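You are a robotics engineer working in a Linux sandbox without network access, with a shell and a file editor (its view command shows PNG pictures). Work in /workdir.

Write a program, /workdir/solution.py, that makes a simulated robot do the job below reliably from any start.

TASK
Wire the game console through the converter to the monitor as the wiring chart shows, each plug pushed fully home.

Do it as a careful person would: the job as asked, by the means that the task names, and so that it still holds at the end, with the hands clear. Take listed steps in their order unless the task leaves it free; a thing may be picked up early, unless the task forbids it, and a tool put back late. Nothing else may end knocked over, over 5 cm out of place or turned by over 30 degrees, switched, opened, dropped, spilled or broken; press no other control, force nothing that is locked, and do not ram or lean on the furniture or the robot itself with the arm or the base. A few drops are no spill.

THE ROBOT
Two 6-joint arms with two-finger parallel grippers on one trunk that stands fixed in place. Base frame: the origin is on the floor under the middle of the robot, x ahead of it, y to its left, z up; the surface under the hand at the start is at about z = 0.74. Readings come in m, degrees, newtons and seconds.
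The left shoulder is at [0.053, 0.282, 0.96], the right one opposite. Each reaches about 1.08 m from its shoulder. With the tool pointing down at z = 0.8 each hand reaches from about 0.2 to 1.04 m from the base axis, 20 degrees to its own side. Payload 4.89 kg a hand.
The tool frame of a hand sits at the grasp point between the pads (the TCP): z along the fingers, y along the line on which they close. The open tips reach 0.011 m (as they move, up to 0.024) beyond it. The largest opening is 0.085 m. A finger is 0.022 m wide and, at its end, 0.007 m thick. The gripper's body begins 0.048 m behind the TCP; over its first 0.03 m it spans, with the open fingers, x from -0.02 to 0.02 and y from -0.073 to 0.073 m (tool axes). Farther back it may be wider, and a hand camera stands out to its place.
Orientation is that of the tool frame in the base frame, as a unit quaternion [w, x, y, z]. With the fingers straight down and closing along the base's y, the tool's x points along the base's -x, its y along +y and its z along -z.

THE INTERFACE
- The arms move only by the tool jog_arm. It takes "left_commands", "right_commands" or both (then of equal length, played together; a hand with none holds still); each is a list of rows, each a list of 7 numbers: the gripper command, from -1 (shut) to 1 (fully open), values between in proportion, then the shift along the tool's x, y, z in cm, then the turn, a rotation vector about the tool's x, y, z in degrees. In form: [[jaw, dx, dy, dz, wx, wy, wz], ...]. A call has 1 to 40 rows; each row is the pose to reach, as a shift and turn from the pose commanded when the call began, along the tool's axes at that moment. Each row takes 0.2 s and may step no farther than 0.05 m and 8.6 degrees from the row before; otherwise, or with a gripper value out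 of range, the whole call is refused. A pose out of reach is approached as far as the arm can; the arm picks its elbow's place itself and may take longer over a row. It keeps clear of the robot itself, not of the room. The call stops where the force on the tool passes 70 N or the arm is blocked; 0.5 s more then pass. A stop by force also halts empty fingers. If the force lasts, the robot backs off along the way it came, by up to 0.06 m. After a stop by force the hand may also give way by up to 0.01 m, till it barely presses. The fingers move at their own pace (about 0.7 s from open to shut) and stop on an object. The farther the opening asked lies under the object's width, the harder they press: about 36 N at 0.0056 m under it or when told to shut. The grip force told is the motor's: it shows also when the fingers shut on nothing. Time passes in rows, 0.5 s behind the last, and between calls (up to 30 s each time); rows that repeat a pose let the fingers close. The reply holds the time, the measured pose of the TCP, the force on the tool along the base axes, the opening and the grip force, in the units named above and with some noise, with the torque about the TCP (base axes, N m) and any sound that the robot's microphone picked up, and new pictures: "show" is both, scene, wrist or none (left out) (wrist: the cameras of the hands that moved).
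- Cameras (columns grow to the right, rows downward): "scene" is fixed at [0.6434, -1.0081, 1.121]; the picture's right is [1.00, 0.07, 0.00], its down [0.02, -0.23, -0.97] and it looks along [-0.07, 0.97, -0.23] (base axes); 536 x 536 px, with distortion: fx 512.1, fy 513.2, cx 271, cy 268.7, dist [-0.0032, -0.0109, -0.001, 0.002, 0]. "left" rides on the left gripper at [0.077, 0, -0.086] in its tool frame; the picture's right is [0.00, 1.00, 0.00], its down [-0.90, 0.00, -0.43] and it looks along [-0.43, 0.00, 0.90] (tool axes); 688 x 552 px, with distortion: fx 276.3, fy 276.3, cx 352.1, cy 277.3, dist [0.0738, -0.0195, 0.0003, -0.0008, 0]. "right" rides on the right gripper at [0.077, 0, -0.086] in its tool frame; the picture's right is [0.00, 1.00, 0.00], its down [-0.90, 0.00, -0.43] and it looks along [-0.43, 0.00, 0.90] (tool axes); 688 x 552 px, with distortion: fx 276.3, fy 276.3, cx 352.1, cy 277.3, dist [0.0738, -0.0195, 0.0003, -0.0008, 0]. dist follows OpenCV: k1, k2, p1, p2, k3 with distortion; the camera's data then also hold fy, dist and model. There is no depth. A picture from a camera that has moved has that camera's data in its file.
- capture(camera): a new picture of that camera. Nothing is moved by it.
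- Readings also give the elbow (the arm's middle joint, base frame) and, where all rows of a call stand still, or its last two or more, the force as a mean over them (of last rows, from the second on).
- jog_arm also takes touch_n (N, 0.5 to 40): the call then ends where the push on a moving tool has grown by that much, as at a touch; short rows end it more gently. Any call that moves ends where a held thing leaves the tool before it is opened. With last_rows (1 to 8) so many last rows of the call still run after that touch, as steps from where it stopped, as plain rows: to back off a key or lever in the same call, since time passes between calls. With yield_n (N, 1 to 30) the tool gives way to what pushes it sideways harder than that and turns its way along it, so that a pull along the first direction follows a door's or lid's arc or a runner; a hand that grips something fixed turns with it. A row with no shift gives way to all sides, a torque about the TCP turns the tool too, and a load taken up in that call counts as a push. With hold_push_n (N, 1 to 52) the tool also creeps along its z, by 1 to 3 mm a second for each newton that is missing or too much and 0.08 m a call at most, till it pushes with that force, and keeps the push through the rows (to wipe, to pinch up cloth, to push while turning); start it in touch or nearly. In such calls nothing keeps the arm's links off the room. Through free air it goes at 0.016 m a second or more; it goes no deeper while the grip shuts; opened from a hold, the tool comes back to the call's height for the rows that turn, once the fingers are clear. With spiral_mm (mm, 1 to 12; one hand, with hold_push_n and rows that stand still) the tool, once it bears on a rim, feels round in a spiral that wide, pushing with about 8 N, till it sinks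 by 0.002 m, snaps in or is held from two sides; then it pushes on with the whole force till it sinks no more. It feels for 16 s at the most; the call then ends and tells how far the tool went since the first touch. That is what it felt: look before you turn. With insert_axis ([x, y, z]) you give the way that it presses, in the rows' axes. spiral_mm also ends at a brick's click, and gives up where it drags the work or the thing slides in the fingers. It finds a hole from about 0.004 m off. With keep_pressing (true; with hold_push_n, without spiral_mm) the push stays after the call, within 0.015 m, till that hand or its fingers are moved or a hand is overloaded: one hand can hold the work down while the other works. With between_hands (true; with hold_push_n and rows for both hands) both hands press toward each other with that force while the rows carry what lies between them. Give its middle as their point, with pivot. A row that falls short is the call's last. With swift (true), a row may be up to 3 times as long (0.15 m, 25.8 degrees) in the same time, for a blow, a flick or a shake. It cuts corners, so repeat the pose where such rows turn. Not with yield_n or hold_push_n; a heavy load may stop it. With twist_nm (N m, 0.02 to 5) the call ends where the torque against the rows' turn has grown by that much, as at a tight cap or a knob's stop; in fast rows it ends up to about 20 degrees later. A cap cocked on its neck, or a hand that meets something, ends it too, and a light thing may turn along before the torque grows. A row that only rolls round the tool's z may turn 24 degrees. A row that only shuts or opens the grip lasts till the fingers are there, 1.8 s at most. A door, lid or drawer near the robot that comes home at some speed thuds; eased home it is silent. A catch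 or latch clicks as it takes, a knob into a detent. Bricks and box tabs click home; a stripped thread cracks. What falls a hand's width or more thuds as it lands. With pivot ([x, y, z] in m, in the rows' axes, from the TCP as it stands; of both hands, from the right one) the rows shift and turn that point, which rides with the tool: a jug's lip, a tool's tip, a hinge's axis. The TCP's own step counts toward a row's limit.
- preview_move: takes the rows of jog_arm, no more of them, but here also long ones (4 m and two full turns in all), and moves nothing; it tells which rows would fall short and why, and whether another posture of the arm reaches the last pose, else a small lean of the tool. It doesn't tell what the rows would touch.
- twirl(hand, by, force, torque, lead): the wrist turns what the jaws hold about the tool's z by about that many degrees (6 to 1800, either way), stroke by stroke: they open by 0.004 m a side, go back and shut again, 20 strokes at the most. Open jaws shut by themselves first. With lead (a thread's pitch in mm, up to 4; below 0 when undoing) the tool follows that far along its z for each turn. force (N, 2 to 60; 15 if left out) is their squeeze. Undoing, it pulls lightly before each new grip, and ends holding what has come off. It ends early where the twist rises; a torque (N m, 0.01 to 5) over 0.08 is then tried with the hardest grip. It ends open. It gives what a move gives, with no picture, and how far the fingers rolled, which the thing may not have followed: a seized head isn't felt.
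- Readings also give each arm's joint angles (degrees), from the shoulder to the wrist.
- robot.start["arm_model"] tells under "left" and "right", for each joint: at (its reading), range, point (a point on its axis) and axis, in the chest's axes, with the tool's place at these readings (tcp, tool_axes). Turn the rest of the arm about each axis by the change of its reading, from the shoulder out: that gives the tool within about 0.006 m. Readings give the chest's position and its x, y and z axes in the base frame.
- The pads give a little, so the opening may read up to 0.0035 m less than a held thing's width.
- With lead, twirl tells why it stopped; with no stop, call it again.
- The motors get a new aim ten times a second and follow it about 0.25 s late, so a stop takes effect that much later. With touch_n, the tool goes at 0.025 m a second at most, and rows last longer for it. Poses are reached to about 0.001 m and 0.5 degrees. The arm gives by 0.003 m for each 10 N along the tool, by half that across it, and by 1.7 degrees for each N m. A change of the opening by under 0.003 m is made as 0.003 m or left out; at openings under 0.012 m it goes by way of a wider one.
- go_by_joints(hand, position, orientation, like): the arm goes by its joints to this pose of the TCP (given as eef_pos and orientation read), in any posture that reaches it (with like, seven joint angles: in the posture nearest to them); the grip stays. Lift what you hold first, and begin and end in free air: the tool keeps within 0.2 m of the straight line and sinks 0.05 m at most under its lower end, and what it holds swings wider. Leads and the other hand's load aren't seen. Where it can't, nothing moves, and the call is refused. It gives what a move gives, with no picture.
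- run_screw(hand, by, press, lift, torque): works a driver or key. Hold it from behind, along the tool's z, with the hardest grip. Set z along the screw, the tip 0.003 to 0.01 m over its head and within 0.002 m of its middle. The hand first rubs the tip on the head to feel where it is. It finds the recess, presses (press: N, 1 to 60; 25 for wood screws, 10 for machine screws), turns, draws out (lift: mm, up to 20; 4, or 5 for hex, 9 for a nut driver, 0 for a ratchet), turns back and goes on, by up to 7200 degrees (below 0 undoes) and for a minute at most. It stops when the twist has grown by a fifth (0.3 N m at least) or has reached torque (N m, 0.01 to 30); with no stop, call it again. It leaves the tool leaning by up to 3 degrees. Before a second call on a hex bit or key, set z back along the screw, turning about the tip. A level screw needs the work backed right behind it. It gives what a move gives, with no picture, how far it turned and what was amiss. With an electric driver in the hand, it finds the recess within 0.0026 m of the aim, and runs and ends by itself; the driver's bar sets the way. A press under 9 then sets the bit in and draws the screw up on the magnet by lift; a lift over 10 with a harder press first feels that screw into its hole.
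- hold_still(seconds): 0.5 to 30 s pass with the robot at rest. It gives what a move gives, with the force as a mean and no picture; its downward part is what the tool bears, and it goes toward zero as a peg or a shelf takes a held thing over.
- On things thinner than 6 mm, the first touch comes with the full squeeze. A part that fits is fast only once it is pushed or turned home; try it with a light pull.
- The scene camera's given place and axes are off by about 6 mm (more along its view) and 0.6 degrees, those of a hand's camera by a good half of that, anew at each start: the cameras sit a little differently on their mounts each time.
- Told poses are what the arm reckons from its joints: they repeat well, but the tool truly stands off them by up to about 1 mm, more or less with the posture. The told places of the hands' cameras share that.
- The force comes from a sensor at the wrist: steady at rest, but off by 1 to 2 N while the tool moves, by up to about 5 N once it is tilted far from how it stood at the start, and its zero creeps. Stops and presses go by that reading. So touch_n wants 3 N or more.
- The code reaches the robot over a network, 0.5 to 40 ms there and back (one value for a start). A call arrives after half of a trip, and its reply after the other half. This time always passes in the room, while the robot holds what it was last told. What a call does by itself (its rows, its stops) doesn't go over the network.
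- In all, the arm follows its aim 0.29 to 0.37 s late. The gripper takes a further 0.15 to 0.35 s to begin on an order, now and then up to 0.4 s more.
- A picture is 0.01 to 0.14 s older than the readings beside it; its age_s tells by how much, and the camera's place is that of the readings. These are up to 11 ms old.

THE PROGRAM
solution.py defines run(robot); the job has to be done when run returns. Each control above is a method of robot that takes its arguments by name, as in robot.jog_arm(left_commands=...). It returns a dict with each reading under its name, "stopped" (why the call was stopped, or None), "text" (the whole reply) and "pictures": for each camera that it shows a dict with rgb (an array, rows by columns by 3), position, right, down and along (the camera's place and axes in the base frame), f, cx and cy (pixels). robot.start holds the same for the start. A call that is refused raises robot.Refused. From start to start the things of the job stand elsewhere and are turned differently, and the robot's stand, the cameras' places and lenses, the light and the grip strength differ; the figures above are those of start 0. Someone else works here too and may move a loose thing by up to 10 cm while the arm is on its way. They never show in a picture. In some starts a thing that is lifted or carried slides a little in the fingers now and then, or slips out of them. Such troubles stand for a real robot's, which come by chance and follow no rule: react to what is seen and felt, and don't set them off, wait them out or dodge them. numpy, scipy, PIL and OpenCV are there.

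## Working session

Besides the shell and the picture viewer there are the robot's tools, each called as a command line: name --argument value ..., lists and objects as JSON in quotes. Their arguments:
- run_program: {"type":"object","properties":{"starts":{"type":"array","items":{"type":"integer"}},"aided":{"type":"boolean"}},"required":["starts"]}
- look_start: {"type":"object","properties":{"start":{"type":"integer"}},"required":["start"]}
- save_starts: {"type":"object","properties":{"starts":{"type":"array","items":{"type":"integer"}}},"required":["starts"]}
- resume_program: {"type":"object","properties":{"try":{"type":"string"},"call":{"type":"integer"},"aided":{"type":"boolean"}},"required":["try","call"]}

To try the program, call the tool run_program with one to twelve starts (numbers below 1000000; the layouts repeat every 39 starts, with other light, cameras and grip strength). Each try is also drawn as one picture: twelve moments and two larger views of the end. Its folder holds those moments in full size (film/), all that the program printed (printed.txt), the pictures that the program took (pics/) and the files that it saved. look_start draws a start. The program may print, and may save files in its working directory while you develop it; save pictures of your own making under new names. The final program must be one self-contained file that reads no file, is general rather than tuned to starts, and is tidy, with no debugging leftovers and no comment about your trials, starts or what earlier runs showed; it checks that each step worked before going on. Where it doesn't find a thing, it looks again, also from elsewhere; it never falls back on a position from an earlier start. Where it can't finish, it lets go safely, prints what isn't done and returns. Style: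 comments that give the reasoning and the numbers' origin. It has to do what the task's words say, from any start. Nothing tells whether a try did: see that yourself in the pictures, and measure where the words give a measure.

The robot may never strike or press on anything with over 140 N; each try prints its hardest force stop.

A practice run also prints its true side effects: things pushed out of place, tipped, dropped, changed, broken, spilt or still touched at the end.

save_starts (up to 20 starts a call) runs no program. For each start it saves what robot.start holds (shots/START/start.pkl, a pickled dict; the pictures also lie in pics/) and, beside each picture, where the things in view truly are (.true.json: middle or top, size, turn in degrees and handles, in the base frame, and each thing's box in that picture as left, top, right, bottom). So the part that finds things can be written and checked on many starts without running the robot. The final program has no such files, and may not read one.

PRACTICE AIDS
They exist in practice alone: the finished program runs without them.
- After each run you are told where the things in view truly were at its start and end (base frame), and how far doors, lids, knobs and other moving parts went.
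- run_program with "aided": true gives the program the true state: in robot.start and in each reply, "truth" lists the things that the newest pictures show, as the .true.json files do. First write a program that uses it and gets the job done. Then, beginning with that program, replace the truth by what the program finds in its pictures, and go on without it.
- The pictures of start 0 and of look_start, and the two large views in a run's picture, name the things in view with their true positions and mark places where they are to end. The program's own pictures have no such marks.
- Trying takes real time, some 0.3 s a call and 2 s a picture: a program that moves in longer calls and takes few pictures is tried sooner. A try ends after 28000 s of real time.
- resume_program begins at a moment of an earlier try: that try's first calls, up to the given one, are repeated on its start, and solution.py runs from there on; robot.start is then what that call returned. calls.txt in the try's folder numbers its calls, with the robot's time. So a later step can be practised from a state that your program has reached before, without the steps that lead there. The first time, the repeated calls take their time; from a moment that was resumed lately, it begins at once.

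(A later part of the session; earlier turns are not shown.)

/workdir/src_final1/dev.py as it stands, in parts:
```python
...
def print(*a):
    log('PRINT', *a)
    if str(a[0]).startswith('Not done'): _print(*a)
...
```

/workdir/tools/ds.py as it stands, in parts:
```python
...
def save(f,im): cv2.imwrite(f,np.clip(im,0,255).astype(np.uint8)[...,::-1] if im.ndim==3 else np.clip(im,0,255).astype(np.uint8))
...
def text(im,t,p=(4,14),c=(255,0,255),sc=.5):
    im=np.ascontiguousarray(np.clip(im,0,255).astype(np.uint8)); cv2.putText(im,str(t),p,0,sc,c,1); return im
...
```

View /workdir/view/final312.png

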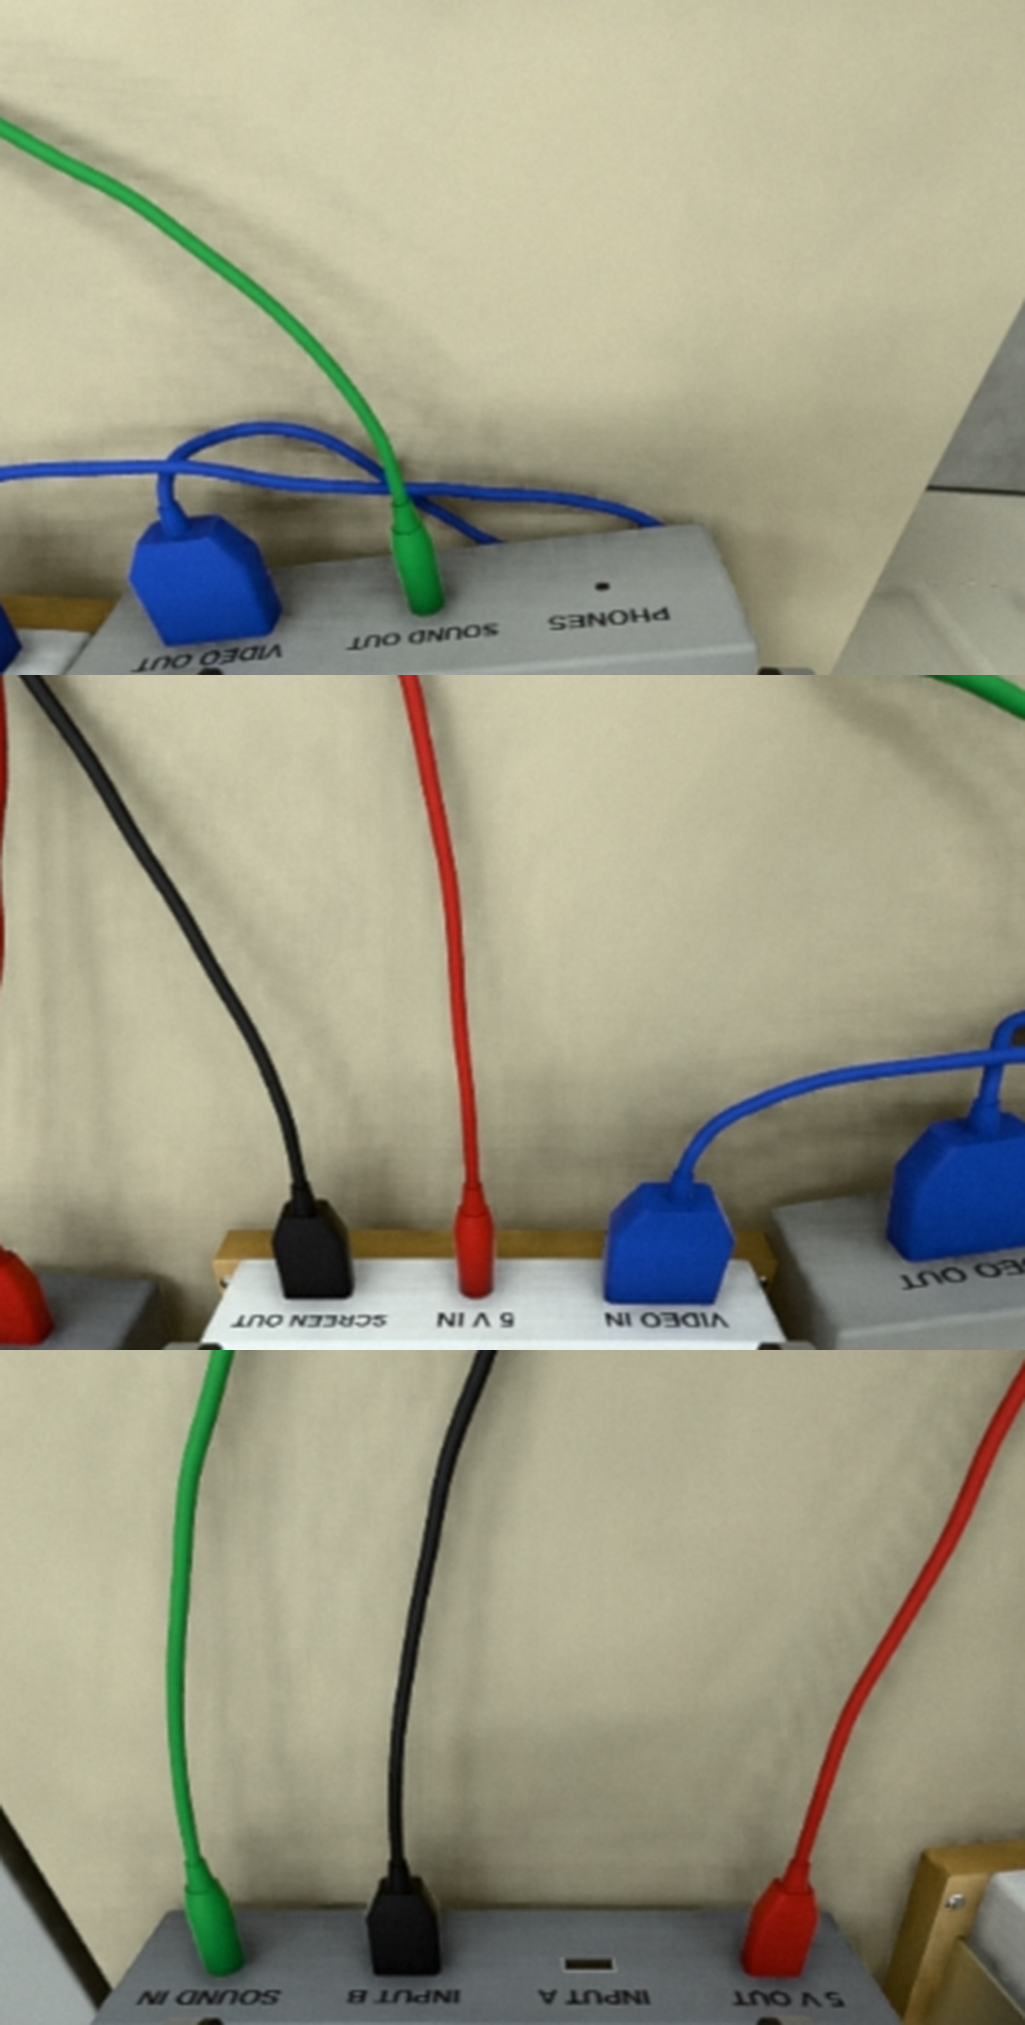

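run_program --starts '[317,326,336,342,344,345,346,347,348,349,350,343]' --aided false

```text
start 317: the program ran to its end; ended at 400 s after 159 calls; force stops 0; side effects: none; picture: runs/042_start317/film.png
truly, at the start (base frame, m): video lead middle [0.517, 0.089, 0.743]; video lead plug middle [0.592, -0.029, 0.747], turned -135.0 degrees; video lead plug middle [0.637, 0.016, 0.747], turned -135.0 degrees; sound lead middle [0.51, -0.03, 0.742]; sound lead plug middle [0.626, -0.196, 0.746], turned -169.0 degrees; sound lead plug middle [0.669, -0.188, 0.746], turned -169.0 degrees; power lead middle [0.749, -0.145, 0.742]; power lead plug middle [0.672, -0.047, 0.746], turned 33.0 degrees; power lead plug middle [0.709, -0.023, 0.745], turned 33.0 degrees; screen lead middle [0.896, -0.226, 0.742]; screen lead plug middle [0.788, -0.135, 0.745], turned 41.0 degrees; screen lead plug middle [0.821, -0.106, 0.745], turned 41.0 degrees; game console middle [0.709, 0.29, 0.774], turned -41.0 degrees; light switch rocker middle [0.908, 0.342, 1.193], turned to 7.0 degrees (shut -7.0, open 7.0)
truly, at the end (base frame, m): video lead middle [0.584, 0.013, 0.753]; video lead plug middle [0.719, 0.046, 0.774], turned -45.0 degrees; video lead plug middle [0.657, 0.146, 0.774], turned -41.0 degrees; sound lead middle [0.695, -0.114, 0.751]; sound lead plug middle [1.002, -0.167, 0.774], turned -60.0 degrees; sound lead plug middle [0.613, 0.193, 0.774], turned -41.0 degrees; power lead middle [0.76, -0.075, 0.776]; power lead plug middle [0.762, 0.01, 0.774], turned -45.0 degrees; power lead plug middle [0.915, -0.021, 0.774], turned -65.0 degrees; screen lead middle [0.805, -0.173, 0.753]; screen lead plug middle [0.796, -0.025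, 0.774], turned -45.0 degrees; screen lead plug middle [0.972, -0.12, 0.774], turned -60.0 degrees; door lever middle [0.644, 0.66, 1.021], turned to -0.0 degrees (shut 0.0, open 40.0); door middle [0.44, 0.864, 0.999], turned to 0.0 degrees (shut 0.0, open 100.0)
truly, parts that move: light switch rocker turns from -7 (shut) to 7 (open) degrees: 7 at the start, 7 to 7 on the way, 7 at the end; door lever turns from 0 (shut) to 40 (open) degrees: -0 at the start, -0 to -0 on the way, -0 at the end; door turns from 0 (shut) to 100 (open) degrees: 0 at the start, 0 to 0 on the way, 0 at the end

start 326: the program ran to its end; ended at 595 s after 244 calls; force stops 0; side effects: none; picture: runs/042_start326/film.png
truly, at the start (base frame, m): video lead middle [0.571, 0.33, 0.742]; video lead plug middle [0.553, 0.191, 0.747], turned -174.0 degrees; video lead plug middle [0.617, 0.197, 0.747], turned -174.0 degrees; sound lead middle [0.452, 0.262, 0.739]; sound lead plug middle [0.538, 0.056, 0.746], turned -151.0 degrees; sound lead plug middle [0.576, 0.077, 0.746], turned -151.0 degrees; power lead middle [0.642, -0.103, 0.742]; power lead plug middle [0.633, 0.024, 0.746], turned -6.0 degrees; power lead plug middle [0.676, 0.019, 0.745], turned -6.0 degrees; screen lead middle [0.782, -0.259, 0.742]; screen lead plug middle [0.712, -0.136, 0.745], turned 21.0 degrees; screen lead plug middle [0.753, -0.121, 0.745], turned 21.0 degrees; game console middle [0.825, 0.232, 0.774], turned -93.0 degrees; rig monitor middle [0.896, -0.099, 0.852], turned -109.0 degrees
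truly, at the end (base frame, m): video lead middle [0.551, 0.133, 0.754]; video lead plug middle [0.691, 0.074, 0.774], turned -90.0 degrees; video lead plug middle [0.678, 0.185, 0.774], turned -93.0 degrees; sound lead middle [0.552, -0.019, 0.752]; sound lead plug middle [0.757, -0.275, 0.774], turned -101.0 degrees; sound lead plug middle [0.688, 0.248, 0.774], turned -93.0 degrees; power lead middle [0.632, -0.074, 0.757]; power lead plug middle [0.696, 0.018, 0.774], turned -90.0 degrees; power lead plug middle [0.788, -0.11, 0.774], turned -101.0 degrees; screen lead middle [0.621, -0.15, 0.752]; screen lead plug middle [0.766, -0.22, 0.774], turned -102.0 degrees; screen lead plug middle [0.695, -0.03, 0.774], turned -90.0 degrees
truly, parts that move: light switch rocker turns from -7 (shut) to 7 (open) degrees: 7 at the start, 7 to 7 on the way, 7 at the end
monitor 5 V OUT: the fingers did not get down round the plug
monitor 5 V OUT: the fingers did not close on the plug

start 336: the program ran to its end; ended at 456 s after 196 calls; force stops 0; side effects: none; picture: runs/042_start336/film.png
truly, at the start (base frame, m): video lead middle [0.441, 0.126, 0.743]; video lead plug middle [0.475, -0.01, 0.747], turned -153.0 degrees; video lead plug middle [0.532, 0.02, 0.747], turned -153.0 degrees; sound lead middle [0.485, -0.258, 0.598]; sound lead plug middle [0.604, -0.249, 0.747], turned -80.0 degrees; sound lead plug middle [0.59, -0.214, 0.747], turned -73.0 degrees; power lead middle [0.682, -0.187, 0.742]; power lead plug middle [0.578, -0.114, 0.746], turned 45.0 degrees; power lead plug middle [0.61, -0.083, 0.745], turned 45.0 degrees; screen lead middle [0.834, -0.213, 0.742]; screen lead plug middle [0.717, -0.133, 0.745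], turned 46.0 degrees; screen lead plug middle [0.747, -0.101, 0.745], turned 46.0 degrees; game console middle [0.661, 0.29, 0.774], turned -43.0 degrees; light switch rocker middle [0.837, 0.342, 1.193], turned to 7.0 degrees (shut -7.0, open 7.0); door lever middle [0.573, 0.66, 1.021], turned to -0.0 degrees (shut 0.0, open 40.0)
truly, at the end (base frame, m): video lead middle [0.531, 0.004, 0.754]; video lead plug middle [0.649, 0.046, 0.774], turned -45.0 degrees; video lead plug middle [0.604, 0.147, 0.774], turned -43.0 degrees; sound lead middle [0.578, -0.102, 0.752]; sound lead plug middle [0.885, -0.188, 0.774], turned -75.0 degrees; sound lead plug middle [0.562, 0.195, 0.774], turned -43.0 degrees; power lead middle [0.701, -0.097, 0.757]; power lead plug middle [0.691, 0.01, 0.774], turned -45.0 degrees; power lead plug middle [0.839, -0.026, 0.774], turned -75.0 degrees; screen lead middle [0.705, -0.171, 0.752]; screen lead plug middle [0.725, -0.024, 0.774], turned -45.0 degrees; screen lead plug middle [0.868, -0.134, 0.774], turned -75.0 degrees; door lever middle [0.573, 0.66, 1.021], turned to -0.0 degrees (shut 0.0, open 40.0); door middle [0.369, 0.864, 0.999], turned to 0.0 degrees (shut 0.0, open 100.0)
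truly, parts that move: light switch rocker turns from -7 (shut) to 7 (open) degrees: 7 at the start, 7 to 7 on the way, 7 at the end; door lever turns from 0 (shut) to 40 (open) degrees: -0 at the start, -0 to -0 on the way, -0 at the end; door turns from 0 (shut) to 100 (open) degrees: 0 at the start, 0 to 0 on the way, 0 at the end
console VIDEO OUT: the plug slipped in the fingers
converter 5 V IN: the plug slipped in the fingers

start 342: the program ran to its end; ended at 449 s after 185 calls; force stops 0; side effects: none; picture: runs/042_start342/film.png
truly, at the start (base frame, m): video lead middle [0.45, -0.056, 0.742]; video lead plug middle [0.414, -0.191, 0.747], turned 178.0 degrees; video lead plug middle [0.478, -0.193, 0.747], turned 178.0 degrees; sound lead middle [0.226, -0.311, 0.737]; sound lead plug middle [0.263, -0.529, 0.746], turned -162.0 degrees; sound lead plug middle [0.307, -0.52, 0.746], turned -160.0 degrees; power lead middle [0.442, -0.477, 0.742]; power lead plug middle [0.365, -0.376, 0.746], turned 27.0 degrees; power lead plug middle [0.404, -0.356, 0.745], turned 27.0 degrees; screen lead middle [0.638, -0.663, 0.742]; screen lead plug middle [0.543, -0.557, 0.745], turned 33.0 degrees; screen lead plug middle [0.58, -0.533, 0.745], turned 33.0 degrees; game console middle [0.649, -0.163, 0.774], turned -96.0 degrees; rig monitor middle [0.717, -0.524, 0.852], turned -91.0 degrees; light switch rocker middle [0.834, -0.25, 1.193], turned to 7.0 degrees (shut -7.0, open 7.0)
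truly, at the end (base frame, m): video lead middle [0.367, -0.242, 0.752]; video lead plug middle [0.492, -0.326, 0.774], turned -90.0 degrees; video lead plug middle [0.5, -0.205, 0.774], turned -96.0 degrees; sound lead middle [0.411, -0.423, 0.753]; sound lead plug middle [0.636, -0.672, 0.774], turned 92.0 degrees; sound lead plug middle [0.513, -0.142, 0.774], turned -95.0 degrees; power lead middle [0.466, -0.485, 0.753]; power lead plug middle [0.496, -0.382, 0.774], turned -90.0 degrees; power lead plug middle [0.625, -0.505, 0.774], turned -87.0 degrees; screen lead middle [0.463, -0.584, 0.751]; screen lead plug middle [0.496, -0.43, 0.774], turned -90.0 degrees; screen lead plug middle [0.63, -0.616, 0.774], turned -88.0 degrees
truly, parts that move: light switch rocker turns from -7 (shut) to 7 (open) degrees: 7 at the start, 7 to 7 on the way, 7 at the end

start 344: the program ran to its end; ended at 397 s after 164 calls; force stops 0; side effects: none; picture: runs/042_start344/film.png
truly, at the start (base frame, m): video lead middle [0.415, 0.258, 0.742]; video lead plug middle [0.417, 0.117, 0.747], turned -166.0 degrees; video lead plug middle [0.479, 0.133, 0.747], turned -166.0 degrees; sound lead middle [0.355, 0.051, 0.742]; sound lead plug middle [0.474, -0.117, 0.746], turned -165.0 degrees; sound lead plug middle [0.517, -0.106, 0.746], turned -165.0 degrees; power lead middle [0.588, -0.093, 0.742]; power lead plug middle [0.516, 0.012, 0.746], turned 25.0 degrees; power lead plug middle [0.556, 0.03, 0.745], turned 25.0 degrees; screen lead middle [0.741, -0.103, 0.742]; screen lead plug middle [0.612, -0.044, 0.745], turned 56.0 degrees; screen lead plug middle [0.636, -0.007, 0.745], turned 56.0 degrees; light switch rocker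 middle [0.802, 0.377, 1.193], turned to 7.0 degrees (shut -7.0, open 7.0); game console middle [0.598, 0.301, 0.774], turned -45.0 degrees; door lever middle [0.538, 0.695, 1.021], turned to -0.0 degrees (shut 0.0, open 40.0); rig monitor middle [0.874, -0.072, 0.852], turned -48.0 degrees
truly, at the end (base frame, m): video lead middle [0.468, 0.045, 0.752]; video lead plug middle [0.613, 0.082, 0.774], turned -45.0 degrees; video lead plug middle [0.536, 0.159, 0.774], turned -45.0 degrees; sound lead middle [0.567, -0.116, 0.75]; sound lead plug middle [0.867, -0.192, 0.774], turned -48.0 degrees; sound lead plug middle [0.495, 0.209, 0.774], turned -45.0 degrees; power lead middle [0.638, -0.108, 0.757]; power lead plug middle [0.656, 0.045, 0.774], turned -45.0 degrees; power lead plug middle [0.752, -0.07, 0.773], turned -47.0 degrees; screen lead middle [0.705, -0.147, 0.76]; screen lead plug middle [0.69, 0.01, 0.774], turned -44.0 degrees; screen lead plug middle [0.827, -0.152, 0.773], turned -49.0 degrees; door lever middle [0.538, 0.695, 1.021], turned to -0.0 degrees (shut 0.0, open 40.0); door middle [0.334, 0.899, 0.999], turned to 0.0 degrees (shut 0.0, open 100.0)
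truly, parts that move: light switch rocker turns from -7 (shut) to 7 (open) degrees: 7 at the start, 7 to 7 on the way, 7 at the end; door lever turns from 0 (shut) to 40 (open) degrees: -0 at the start, -0 to -0 on the way, -0 at the end; door turns from 0 (shut) to 100 (open) degrees: 0 at the start, 0 to 0 on the way, 0 at the end
monitor INPUT B: the plug slipped in the fingers

start 345: the program ran to its end; ended at 460 s after 191 calls; force stops 0; side effects: none; picture: runs/042_start345/film.png
truly, at the start (base frame, m): video lead middle [0.377, 0.183, 0.74]; video lead plug middle [0.452, 0.065, 0.747], turned -134.0 degrees; video lead plug middle [0.497, 0.111, 0.747], turned -134.0 degrees; sound lead middle [0.437, -0.033, 0.742]; sound lead plug middle [0.555, -0.201, 0.746], turned -165.0 degrees; sound lead plug middle [0.598, -0.19, 0.746], turned -165.0 degrees; power lead middle [0.673, -0.17, 0.742]; power lead plug middle [0.579, -0.086, 0.746], turned 38.0 degrees; power lead plug middle [0.614, -0.059, 0.745], turned 38.0 degrees; screen lead middle [0.684, -0.101, 0.742]; screen lead plug middle [0.59, 0.01, 0.745], turned 9.0 degrees; screen lead plug middle [0.634, 0.017, 0.745], turned 9.0 degrees; light switch rocker middle [0.837, 0.342, 1.193], turned to 7.0 degrees (shut -7.0, open 7.0); game console middle [0.65, 0.269, 0.774], turned -49.0 degrees; door lever middle [0.573, 0.66, 1.021], turned to -0.0 degrees (shut 0.0, open 40.0)
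truly, at the end (base frame, m): video lead middle [0.515, 0.037, 0.753]; video lead plug middle [0.649, 0.046, 0.774], turned -45.0 degrees; video lead plug middle [0.609, 0.159, 0.774], turned -49.0 degrees; sound lead middle [0.615, -0.115, 0.751]; sound lead plug middle [0.9, -0.216, 0.774], turned -48.0 degrees; sound lead plug middle [0.572, 0.211, 0.774], turned -49.0 degrees; power lead middle [0.651, -0.124, 0.756]; power lead plug middle [0.691, 0.01, 0.774], turned -45.0 degrees; power lead plug middle [0.785, -0.094, 0.774], turned -47.0 degrees; screen lead middle [0.715, -0.201, 0.753]; screen lead plug middle [0.725, -0.024, 0.774], turned -45.0 degrees; screen lead plug middle [0.861, -0.176, 0.774], turned -48.0 degrees; door lever middle [0.573, 0.66, 1.021], turned to -0.0 degrees (shut 0.0, open 40.0); door middle [0.369, 0.864, 0.999], turned to 0.0 degrees (shut 0.0, open 100.0)
truly, parts that move: light switch rocker turns from -7 (shut) to 7 (open) degrees: 7 at the start, 7 to 7 on the way, 7 at the end; door lever turns from 0 (shut) to 40 (open) degrees: -0 at the start, -0 to -0 on the way, -0 at the end; door turns from 0 (shut) to 100 (open) degrees: 0 at the start, 0 to 0 on the way, 0 at the end
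console SOUND OUT: the plug did not go home
console SOUND OUT: the device is no longer there

start 346: the program ran to its end; ended at 452 s after 184 calls; force stops 0; side effects: none; picture: runs/042_start346/film.png
truly, at the start (base frame, m): video lead middle [0.408, -0.073, 0.742]; video lead plug middle [0.41, -0.213, 0.747], turned -166.0 degrees; video lead plug middle [0.472, -0.198, 0.747], turned -166.0 degrees; sound lead middle [0.262, -0.119, 0.74]; sound lead plug middle [0.253, -0.342, 0.746], turned -177.0 degrees; sound lead plug middle [0.298, -0.34, 0.746], turned -177.0 degrees; power lead middle [0.473, -0.452, 0.742]; power lead plug middle [0.416, -0.348, 0.746], turned 9.0 degrees; power lead plug middle [0.454, -0.321, 0.745], turned 19.0 degrees; screen lead middle [0.462, -0.562, 0.743]; screen lead plug middle [0.412, -0.425, 0.745], turned 12.0 degrees; screen lead plug middle [0.461, -0.424, 0.745], turned 13.0 degrees; rig monitor middle [0.607, -0.611, 0.852], turned -92.0 degrees; game console middle [0.635, -0.16, 0.774], turned -90.0 degrees; light switch rocker middle [0.834, -0.25, 1.193], turned to 7.0 degrees (shut -7.0, open 7.0)
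truly, at the end (base frame, m): video lead middle [0.358, -0.275, 0.753]; video lead plug middle [0.492, -0.326, 0.774], turned -90.0 degrees; video lead plug middle [0.492, -0.216, 0.774], turned -90.0 degrees; sound lead middle [0.341, -0.422, 0.751]; sound lead plug middle [0.518, -0.691, 0.774], turned -92.0 degrees; sound lead plug middle [0.498, -0.152, 0.774], turned -90.0 degrees; power lead middle [0.468, -0.493, 0.754]; power lead plug middle [0.496, -0.382, 0.773], turned 91.0 degrees; power lead plug middle [0.522, -0.523, 0.774], turned -93.0 degrees; screen lead middle [0.43, -0.554, 0.754]; screen lead plug middle [0.496, -0.43, 0.774], turned -90.0 degrees; screen lead plug middle [0.518, -0.635, 0.774], turned -92.0 degrees
truly, parts that move: light switch rocker turns from -7 (shut) to 7 (open) degrees: 7 at the start, 7 to 7 on the way, 7 at the end
console VIDEO OUT: the hand cannot get at its plug

start 347: the program ran to its end; ended at 352 s after 150 calls; force stops 0; side effects: none; picture: runs/042_start347/film.png
truly, at the start (base frame, m): video lead middle [0.402, 0.078, 0.743]; video lead plug middle [0.523, 0.007, 0.747], turned -107.0 degrees; video lead plug middle [0.542, 0.068, 0.747], turned -107.0 degrees; sound lead middle [0.515, -0.06, 0.744]; sound lead plug middle [0.61, -0.255, 0.746], turned -149.0 degrees; sound lead plug middle [0.648, -0.232, 0.746], turned -149.0 degrees; power lead middle [0.652, -0.171, 0.742]; power lead plug middle [0.561, -0.083, 0.746], turned 36.0 degrees; power lead plug middle [0.596, -0.058, 0.745], turned 36.0 degrees; screen lead middle [0.876, -0.175, 0.742]; screen lead plug middle [0.751, -0.125, 0.745], turned 72.0 degrees; screen lead plug middle [0.765, -0.083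, 0.745], turned 72.0 degrees; light switch rocker middle [0.837, 0.342, 1.193], turned to 7.0 degrees (shut -7.0, open 7.0); game console middle [0.639, 0.279, 0.774], turned -40.0 degrees; door lever middle [0.573, 0.66, 1.021], turned to -0.0 degrees (shut 0.0, open 40.0)
truly, at the end (base frame, m): video lead middle [0.517, 0.003, 0.754]; video lead plug middle [0.649, 0.046, 0.774], turned -45.0 degrees; video lead plug middle [0.59, 0.133, 0.774], turned -40.0 degrees; sound lead middle [0.669, -0.036, 0.749]; sound lead plug middle [0.922, -0.199, 0.774], turned -52.0 degrees; sound lead plug middle [0.545, 0.179, 0.774], turned -40.0 degrees; power lead middle [0.677, -0.121, 0.757]; power lead plug middle [0.691, 0.01, 0.774], turned -45.0 degrees; power lead plug middle [0.815, -0.069, 0.774], turned -51.0 degrees; screen lead middle [0.801, -0.135, 0.755]; screen lead plug middle [0.725, -0.024, 0.774], turned -45.0 degrees; screen lead plug middle [0.885, -0.157, 0.774], turned -52.0 degrees; door lever middle [0.573, 0.66, 1.021], turned to -0.0 degrees (shut 0.0, open 40.0); door middle [0.369, 0.864, 0.999], turned to 0.0 degrees (shut 0.0, open 100.0)
truly, parts that move: light switch rocker turns from -7 (shut) to 7 (open) degrees: 7 at the start, 7 to 7 on the way, 7 at the end; door lever turns from 0 (shut) to 40 (open) degrees: -0 at the start, -0 to -0 on the way, -0 at the end; door turns from 0 (shut) to 100 (open) degrees: 0 at the start, 0 to 0 on the way, 0 at the end

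start 348: the program ran to its end; ended at 394 s after 165 calls; force stops 0; side effects: none; picture: runs/042_start348/film.png
truly, at the start (base frame, m): video lead middle [0.421, -0.071, 0.743]; video lead plug middle [0.543, -0.139, 0.747], turned -106.0 degrees; video lead plug middle [0.561, -0.077, 0.747], turned -106.0 degrees; sound lead middle [0.462, -0.068, 0.745]; sound lead plug middle [0.559, -0.257, 0.746], turned -146.0 degrees; sound lead plug middle [0.595, -0.232, 0.746], turned -146.0 degrees; power lead middle [0.724, -0.259, 0.742]; power lead plug middle [0.634, -0.169, 0.746], turned 35.0 degrees; power lead plug middle [0.67, -0.144, 0.745], turned 35.0 degrees; screen lead middle [0.882, -0.255, 0.742]; screen lead plug middle [0.755, -0.199, 0.745], turned 64.0 degrees; screen lead plug middle [0.774, -0.16, 0.745], turned 64.0 degrees; game console middle [0.645, 0.141, 0.774], turned -43.0 degrees; light switch rocker middle [0.872, 0.236, 1.193], turned to 7.0 degrees (shut -7.0, open 7.0)
truly, at the end (base frame, m): video lead middle [0.541, -0.124, 0.753]; video lead plug middle [0.684, -0.06, 0.774], turned -45.0 degrees; video lead plug middle [0.588, -0.002, 0.774], turned -43.0 degrees; sound lead middle [0.648, -0.256, 0.75]; sound lead plug middle [0.967, -0.3, 0.774], turned -41.0 degrees; sound lead plug middle [0.546, 0.046, 0.774], turned -43.0 degrees; power lead middle [0.703, -0.234, 0.756]; power lead plug middle [0.727, -0.096, 0.774], turned -45.0 degrees; power lead plug middle [0.838, -0.194, 0.774], turned -40.0 degrees; screen lead middle [0.758, -0.296, 0.753]; screen lead plug middle [0.76, -0.131, 0.773], turned -44.0 degrees; screen lead plug middle [0.923, -0.266, 0.774], turned -40.0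 degrees; door middle [0.404, 0.758, 0.999], turned to 0.0 degrees (shut 0.0, open 100.0)
truly, parts that move: light switch rocker turns from -7 (shut) to 7 (open) degrees: 7 at the start, 7 to 7 on the way, 7 at the end; door turns from 0 (shut) to 100 (open) degrees: 0 at the start, 0 to 0 on the way, 0 at the end

start 349: the program ran to its end; ended at 422 s after 164 calls; force stops 0; side effects: none; picture: runs/042_start349/film.png
truly, at the start (base frame, m): video lead middle [0.33, -0.079, 0.742]; video lead plug middle [0.326, -0.219, 0.747], turned -168.0 degrees; video lead plug middle [0.389, -0.207, 0.747], turned -168.0 degrees; sound lead middle [0.269, -0.24, 0.742]; sound lead plug middle [0.265, -0.458, 0.746], turned 174.0 degrees; sound lead plug middle [0.308, -0.463, 0.746], turned 174.0 degrees; power lead middle [0.384, -0.439, 0.742]; power lead plug middle [0.377, -0.333, 0.746], turned 24.0 degrees; power lead plug middle [0.417, -0.316, 0.745], turned 24.0 degrees; screen lead middle [0.442, -0.627, 0.742]; screen lead plug middle [0.401, -0.491, 0.745], turned 8.0 degrees; screen lead plug middle [0.445, -0.485, 0.745], turned 8.0 degrees; game console middle [0.642, -0.159, 0.774], turned -90.0 degrees; rig monitor middle [0.573, -0.603, 0.852], turned -84.0 degrees; door lever middle [0.872, 0.162, 1.021], turned to -0.0 degrees (shut 0.0, open 40.0); light switch rocker middle [0.834, -0.25, 1.193], turned to 7.0 degrees (shut -7.0, open 7.0)
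truly, at the end (base frame, m): video lead middle [0.395, -0.337, 0.761]; video lead plug middle [0.491, -0.326, 0.773], turned -89.0 degrees; video lead plug middle [0.498, -0.216, 0.774], turned -90.0 degrees; sound lead middle [0.379, -0.436, 0.755]; sound lead plug middle [0.505, -0.152, 0.774], turned -89.0 degrees; sound lead plug middle [0.499, -0.696, 0.774], turned -84.0 degrees; power lead middle [0.398, -0.433, 0.758]; power lead plug middle [0.496, -0.382, 0.774], turned -89.0 degrees; power lead plug middle [0.478, -0.529, 0.773], turned -84.0 degrees; screen lead middle [0.446, -0.574, 0.757]; screen lead plug middle [0.496, -0.43, 0.773], turned -90.0 degrees; screen lead plug middle [0.491, -0.641, 0.774], turned -84.0 degrees
truly, parts that move: door lever turns from 0 (shut) to 40 (open) degrees: -0 at the start, -0 to -0 on the way, -0 at the end; light switch rocker turns from -7 (shut) to 7 (open) degrees: 7 at the start, 7 to 7 on the way, 7 at the end

start 350: the program ran to its end; ended at 395 s after 165 calls; force stops 0; side effects: none; picture: runs/042_start350/film.png
truly, at the start (base frame, m): video lead middle [0.437, 0.211, 0.743]; video lead plug middle [0.468, 0.075, 0.747], turned -154.0 degrees; video lead plug middle [0.525, 0.103, 0.747], turned -154.0 degrees; sound lead middle [0.399, 0.062, 0.742]; sound lead plug middle [0.541, -0.104, 0.746], turned -143.0 degrees; sound lead plug middle [0.577, -0.078, 0.746], turned -143.0 degrees; power lead middle [0.629, -0.106, 0.744]; power lead plug middle [0.541, -0.015, 0.746], turned 37.0 degrees; power lead plug middle [0.572, 0.004, 0.745], turned 36.0 degrees; screen lead middle [0.666, -0.063, 0.742]; screen lead plug middle [0.591, 0.058, 0.745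], turned 26.0 degrees; screen lead plug middle [0.632, 0.075, 0.745], turned 22.0 degrees; light switch rocker middle [0.837, 0.413, 1.193], turned to 7.0 degrees (shut -7.0, open 7.0); game console middle [0.649, 0.344, 0.774], turned -48.0 degrees; door lever middle [0.573, 0.731, 1.021], turned to -0.0 degrees (shut 0.0, open 40.0)
truly, at the end (base frame, m): video lead middle [0.506, 0.086, 0.752]; video lead plug middle [0.649, 0.117, 0.774], turned -45.0 degrees; video lead plug middle [0.58, 0.206, 0.774], turned -48.0 degrees; sound lead middle [0.616, -0.049, 0.75]; sound lead plug middle [0.924, -0.12, 0.774], turned -48.0 degrees; sound lead plug middle [0.542, 0.258, 0.774], turned -48.0 degrees; power lead middle [0.673, -0.05, 0.757]; power lead plug middle [0.691, 0.08, 0.774], turned -45.0 degrees; power lead plug middle [0.809, 0.002, 0.774], turned -48.0 degrees; screen lead middle [0.722, -0.116, 0.752]; screen lead plug middle [0.725, 0.046, 0.774], turned -45.0 degrees; screen lead plug middle [0.885, -0.081, 0.774], turned -48.0 degrees; door lever middle [0.573, 0.731, 1.021], turned to -0.0 degrees (shut 0.0, open 40.0); door middle [0.369, 0.935, 0.999], turned to 0.0 degrees (shut 0.0, open 100.0)
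truly, parts that move: light switch rocker turns from -7 (shut) to 7 (open) degrees: 7 at the start, 7 to 7 on the way, 7 at the end; door lever turns from 0 (shut) to 40 (open) degrees: -0 at the start, -0 to -0 on the way, -0 at the end; door turns from 0 (shut) to 100 (open) degrees: 0 at the start, 0 to 0 on the way, 0 at the end

start 343: the program ran to its end; ended at 378 s after 147 calls; force stops 0; side effects: none; picture: runs/042_start343/film.png
truly, at the start (base frame, m): video lead middle [0.42, 0.139, 0.743]; video lead plug middle [0.542, 0.07, 0.747], turned -110.0 degrees; video lead plug middle [0.559, 0.13, 0.747], turned -103.0 degrees; sound lead middle [0.385, 0.132, 0.741]; sound lead plug middle [0.525, -0.034, 0.746], turned -135.0 degrees; sound lead plug middle [0.564, -0.01, 0.746], turned -132.0 degrees; power lead middle [0.756, -0.122, 0.742]; power lead plug middle [0.656, -0.044, 0.746], turned 42.0 degrees; power lead plug middle [0.689, -0.015, 0.745], turned 42.0 degrees; screen lead middle [0.752, -0.017, 0.742]; screen lead plug middle [0.63, 0.06, 0.745], turned 43.0 degrees; screen lead plug middle [0.663, 0.09, 0.745], turned 43.0 degrees; game console middle [0.673, 0.371, 0.774], turned -46.0 degrees; light switch rocker middle [0.872, 0.448, 1.193], turned to 7.0 degrees (shut -7.0, open 7.0); rig monitor middle [0.938, -0.006, 0.852], turned -51.0 degrees; door lever middle [0.609, 0.766, 1.021], turned to -0.0 degrees (shut 0.0, open 40.0)
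truly, at the end (base frame, m): video lead middle [0.569, 0.109, 0.761]; video lead plug middle [0.684, 0.152, 0.774], turned -45.0 degrees; video lead plug middle [0.607, 0.231, 0.774], turned -46.0 degrees; sound lead middle [0.635, -0.033, 0.755]; sound lead plug middle [0.926, -0.125, 0.774], turned -51.0 degrees; sound lead plug middle [0.568, 0.282, 0.774], turned -46.0 degrees; power lead middle [0.682, -0.019, 0.755]; power lead plug middle [0.727, 0.116, 0.774], turned -45.0 degrees; power lead plug middle [0.817, 0.002, 0.774], turned -50.0 degrees; screen lead middle [0.731, -0.091, 0.754]; screen lead plug middle [0.76, 0.082, 0.774], turned -45.0 degrees; screen lead plug middle [0.889, -0.084, 0.774], turned -50.0 degrees; door lever middle [0.609, 0.766, 1.021], turned to -0.0 degrees (shut 0.0, open 40.0); door middle [0.404, 0.97, 0.999], turned to 0.0 degrees (shut 0.0, open 100.0)
truly, parts that move: light switch rocker turns from -7 (shut) to 7 (open) degrees: 7 at the start, 7 to 7 on the way, 7 at the end; door lever turns from 0 (shut) to 40 (open) degrees: -0 at the start, -0 to -0 on the way, -0 at the end; door turns from 0 (shut) to 100 (open) degrees: 0 at the start, 0 to 0 on the way, 0 at the end
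```

```bash
cd /workdir; cat > tools/lastpics.py <<'E'
import sys,glob
from PIL import Image, ImageDraw
rows=[]
for r in sys.argv[1:]:
    fs=sorted(f for f in glob.glob(f'runs/{r}/pics/*.png') if 'scene' not in f)[-3:]
    row=Image.new('RGB',(3*600,300))
    for i,f in enumerate(fs):
        c=Image.open(f).crop((170,160,540,345)).resize((600,300),Image.LANCZOS).rotate(180)
        ImageDraw.Draw(c).text((4,4),r+' '+f.split('/')[-1],(255,255,0))
        row.paste(c,(600*i,0))
    rows.append(row)
W=Image.new('RGB',(1800,300*len(rows)))
for i,r in enumerate(rows): W.paste(r,(0,300*i))
W.save('view/last.png')
E
python tools/lastpics.py 042_start317 042_start342 042_start346 042_start345; ls runs/042_start345/pics | grep png | tr '\n' ' '
```

```text
000_left.png 000_right.png 000_scene.png 004_right.png 007_right.png 010_right.png 020_right.png 030_right.png 041_right.png 051_right.png 061_right.png 071_right.png 073_right.png 083_right.png 104_right.png 111_right.png 119_right.png 121_right.png 128_right.png 131_right.png 133_right.png 135_right.png 137_right.png 145_right.png 158_right.png 166_right.png 174_right.png 182_right.png 191_right.png 199_right.png 207_right.png 215_right.png 224_right.png 226_right.png 228_right.png 
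```

View /workdir/view/last.png

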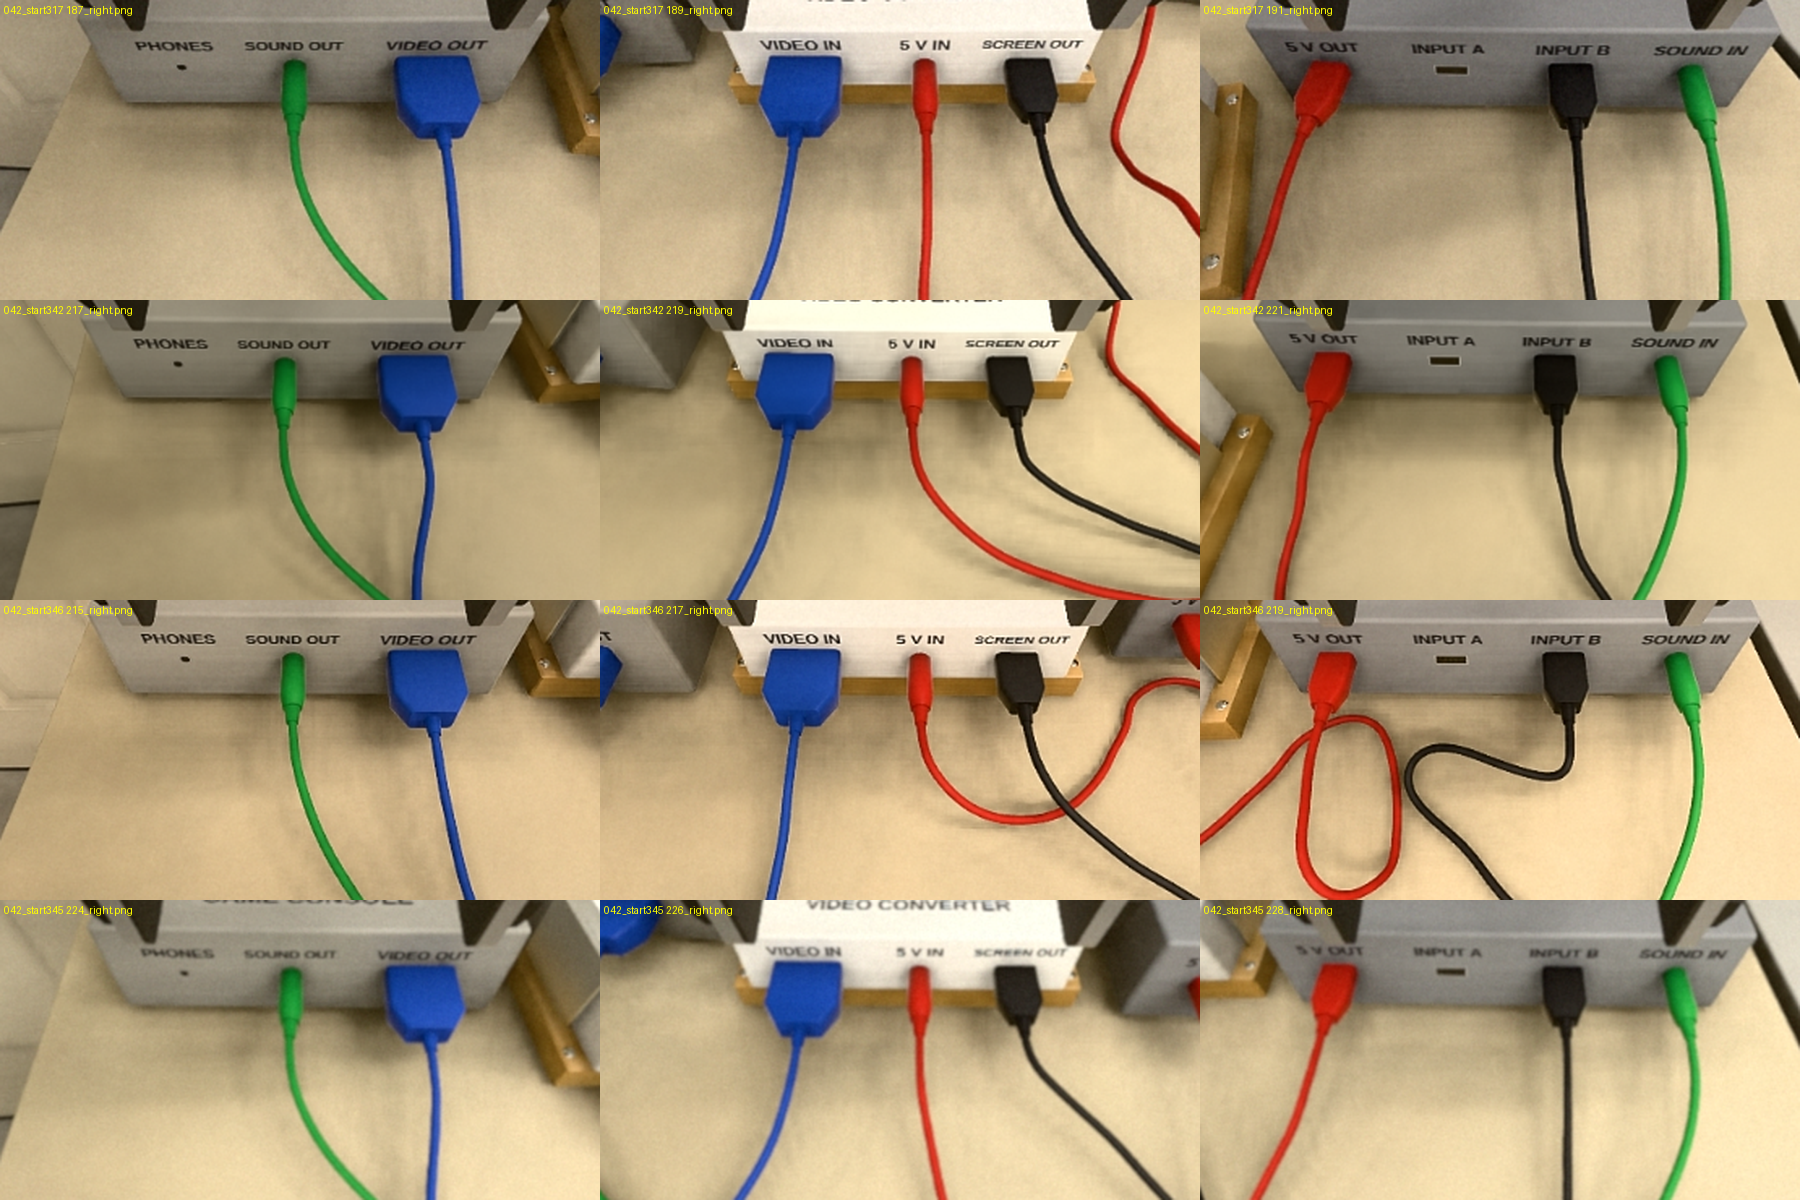

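```bash
cd /workdir; python - <<'E'
from PIL import Image, ImageDraw
ns=[71,73,83,104,111,119,121,128,131,133,135,137]
W=Image.new('RGB',(4*460,3*370))
for i,n in enumerate(ns):
    c=Image.open(f'runs/042_start345/pics/{n:03d}_right.png').resize((460,370),Image.LANCZOS).rotate(180)
    ImageDraw.Draw(c).text((4,4),str(n),(255,255,0))
    W.paste(c,(460*(i%4),370*(i//4)))
W.save('view/a.png')
E
sed -n 56,112p runs/042_start345/calls.txt | tr '\n' ';'; ls runs/042_start345/film
```

```text
56 145.6 s jog_arm;57 146.9 s jog_arm;58 148.9 s jog_arm;59 152.1 s jog_arm;60 168.0 s jog_arm;61 169.0 s jog_arm;62 170.6 s jog_arm;63 172.8 s jog_arm;64 173.8 s jog_arm;65 190.9 s jog_arm;66 193.9 s jog_arm;67 194.9 s jog_arm;68 195.9 s jog_arm;69 196.9 s jog_arm;70 198.0 s jog_arm;71 199.0 s jog_arm;72 200.0 s jog_arm;73 201.0 s jog_arm;74 203.7 s jog_arm;75 204.7 s jog_arm;76 205.7 s jog_arm;77 207.8 s jog_arm;78 214.7 s jog_arm;79 215.7 s jog_arm;80 219.7 s jog_arm;81 222.0 s jog_arm;82 223.2 s jog_arm;83 224.6 s jog_arm;84 226.1 s jog_arm;85 227.1 s jog_arm;86 230.6 s jog_arm;87 232.4 s jog_arm;88 233.7 s jog_arm;89 235.6 s jog_arm;90 238.8 s jog_arm;91 245.1 s jog_arm;92 246.2 s jog_arm;93 249.9 s jog_arm;94 250.9 s jog_arm;95 255.0 s jog_arm;96 257.2 s jog_arm;97 258.5 s jog_arm;98 259.9 s jog_arm;99 262.9 s jog_arm;100 264.0 s jog_arm;101 271.3 s jog_arm;102 272.4 s jog_arm;103 274.4 s jog_arm;104 275.4 s jog_arm;105 277.7 s jog_arm;106 278.7 s jog_arm;107 281.8 s jog_arm;108 282.8 s jog_arm;109 285.8 s jog_arm;110 287.4 s jog_arm;111 288.7 s jog_arm;112 290.8 s jog_arm;00_0s.png
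01_25s.png
02_51s.png
03_73s.png
04_97s.png
05_125s.png
06_152s.png
07_215s.png
08_255s.png
09_317s.png
10_376s.png
11_460s.png
```

View /workdir/view/a.png

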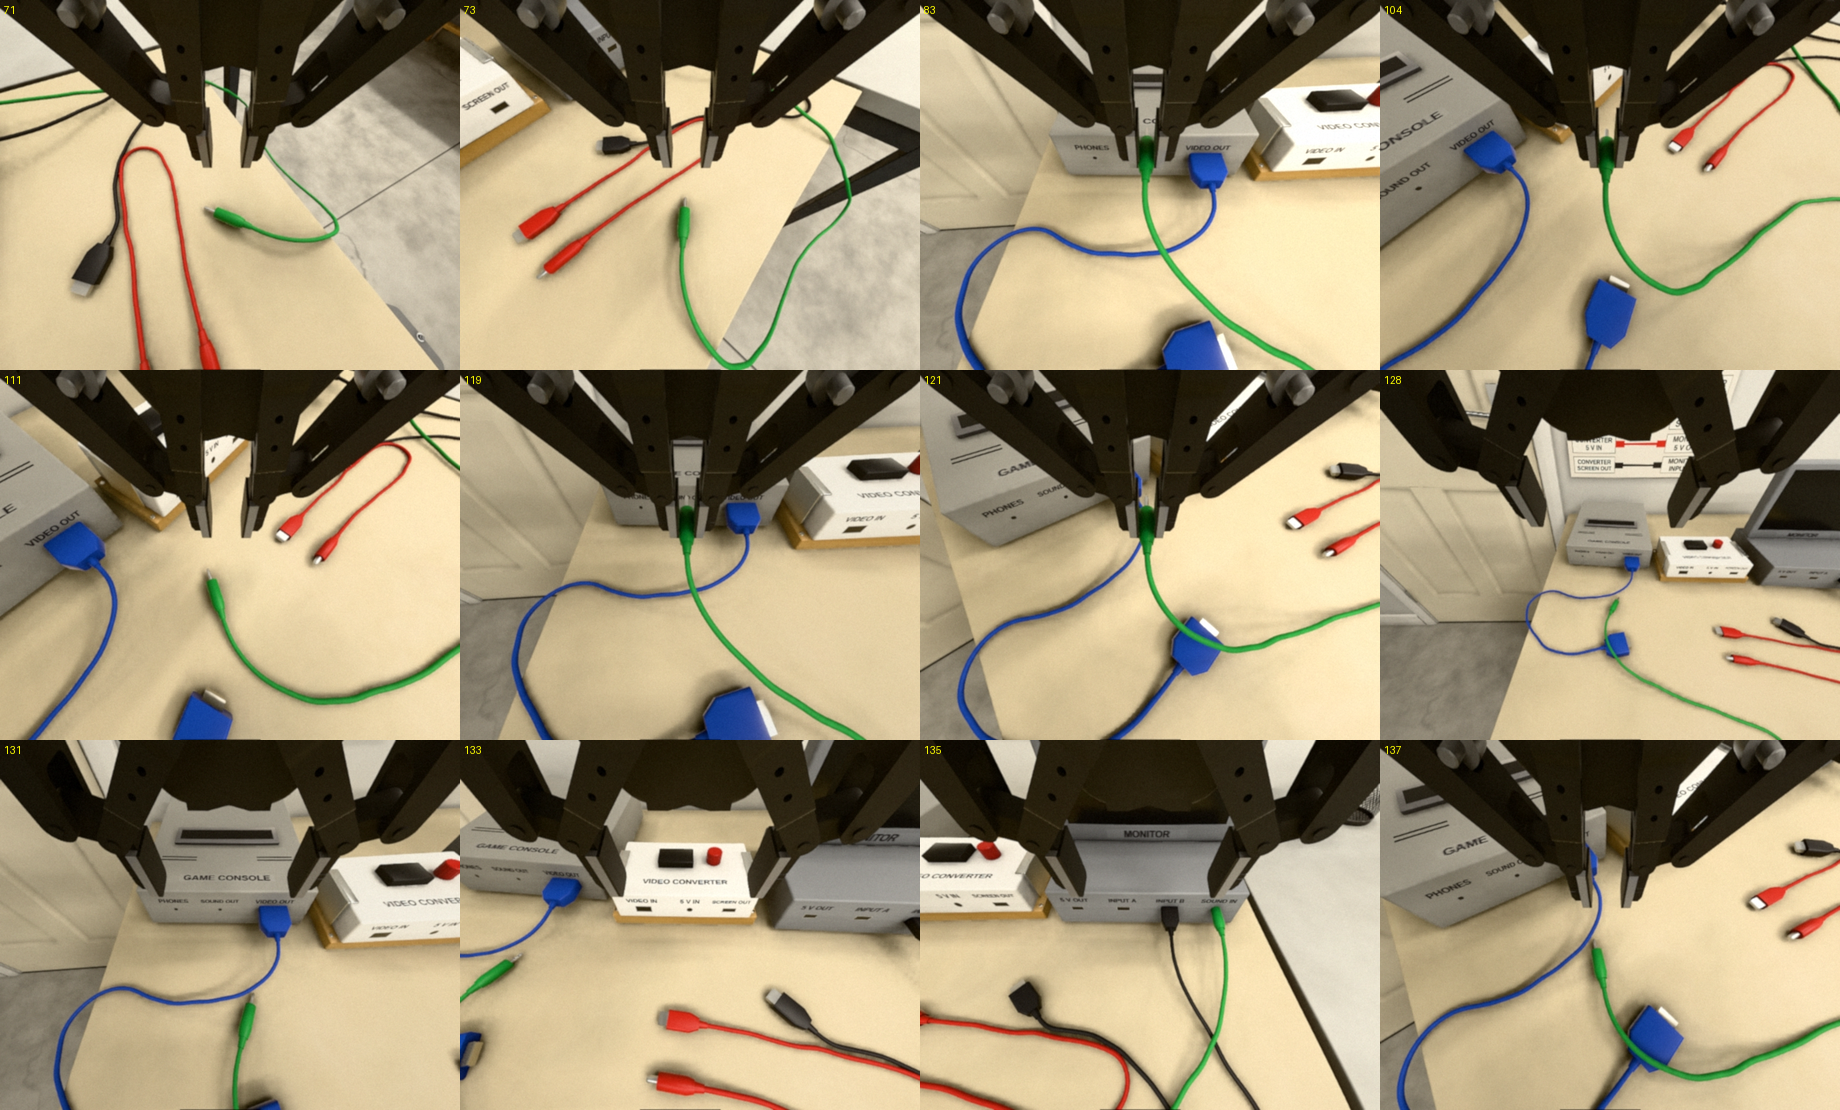

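```bash
cd /workdir; cat > solution.py <<'E'
def run(robot):
    print(robot.start['text'][:900])
    r = robot.capture(camera='right')
    for t in r.get('truth', []):
        if 'sound' in str(t) or 'console' in str(t): print(t)
E
```

```text
(no output)
```

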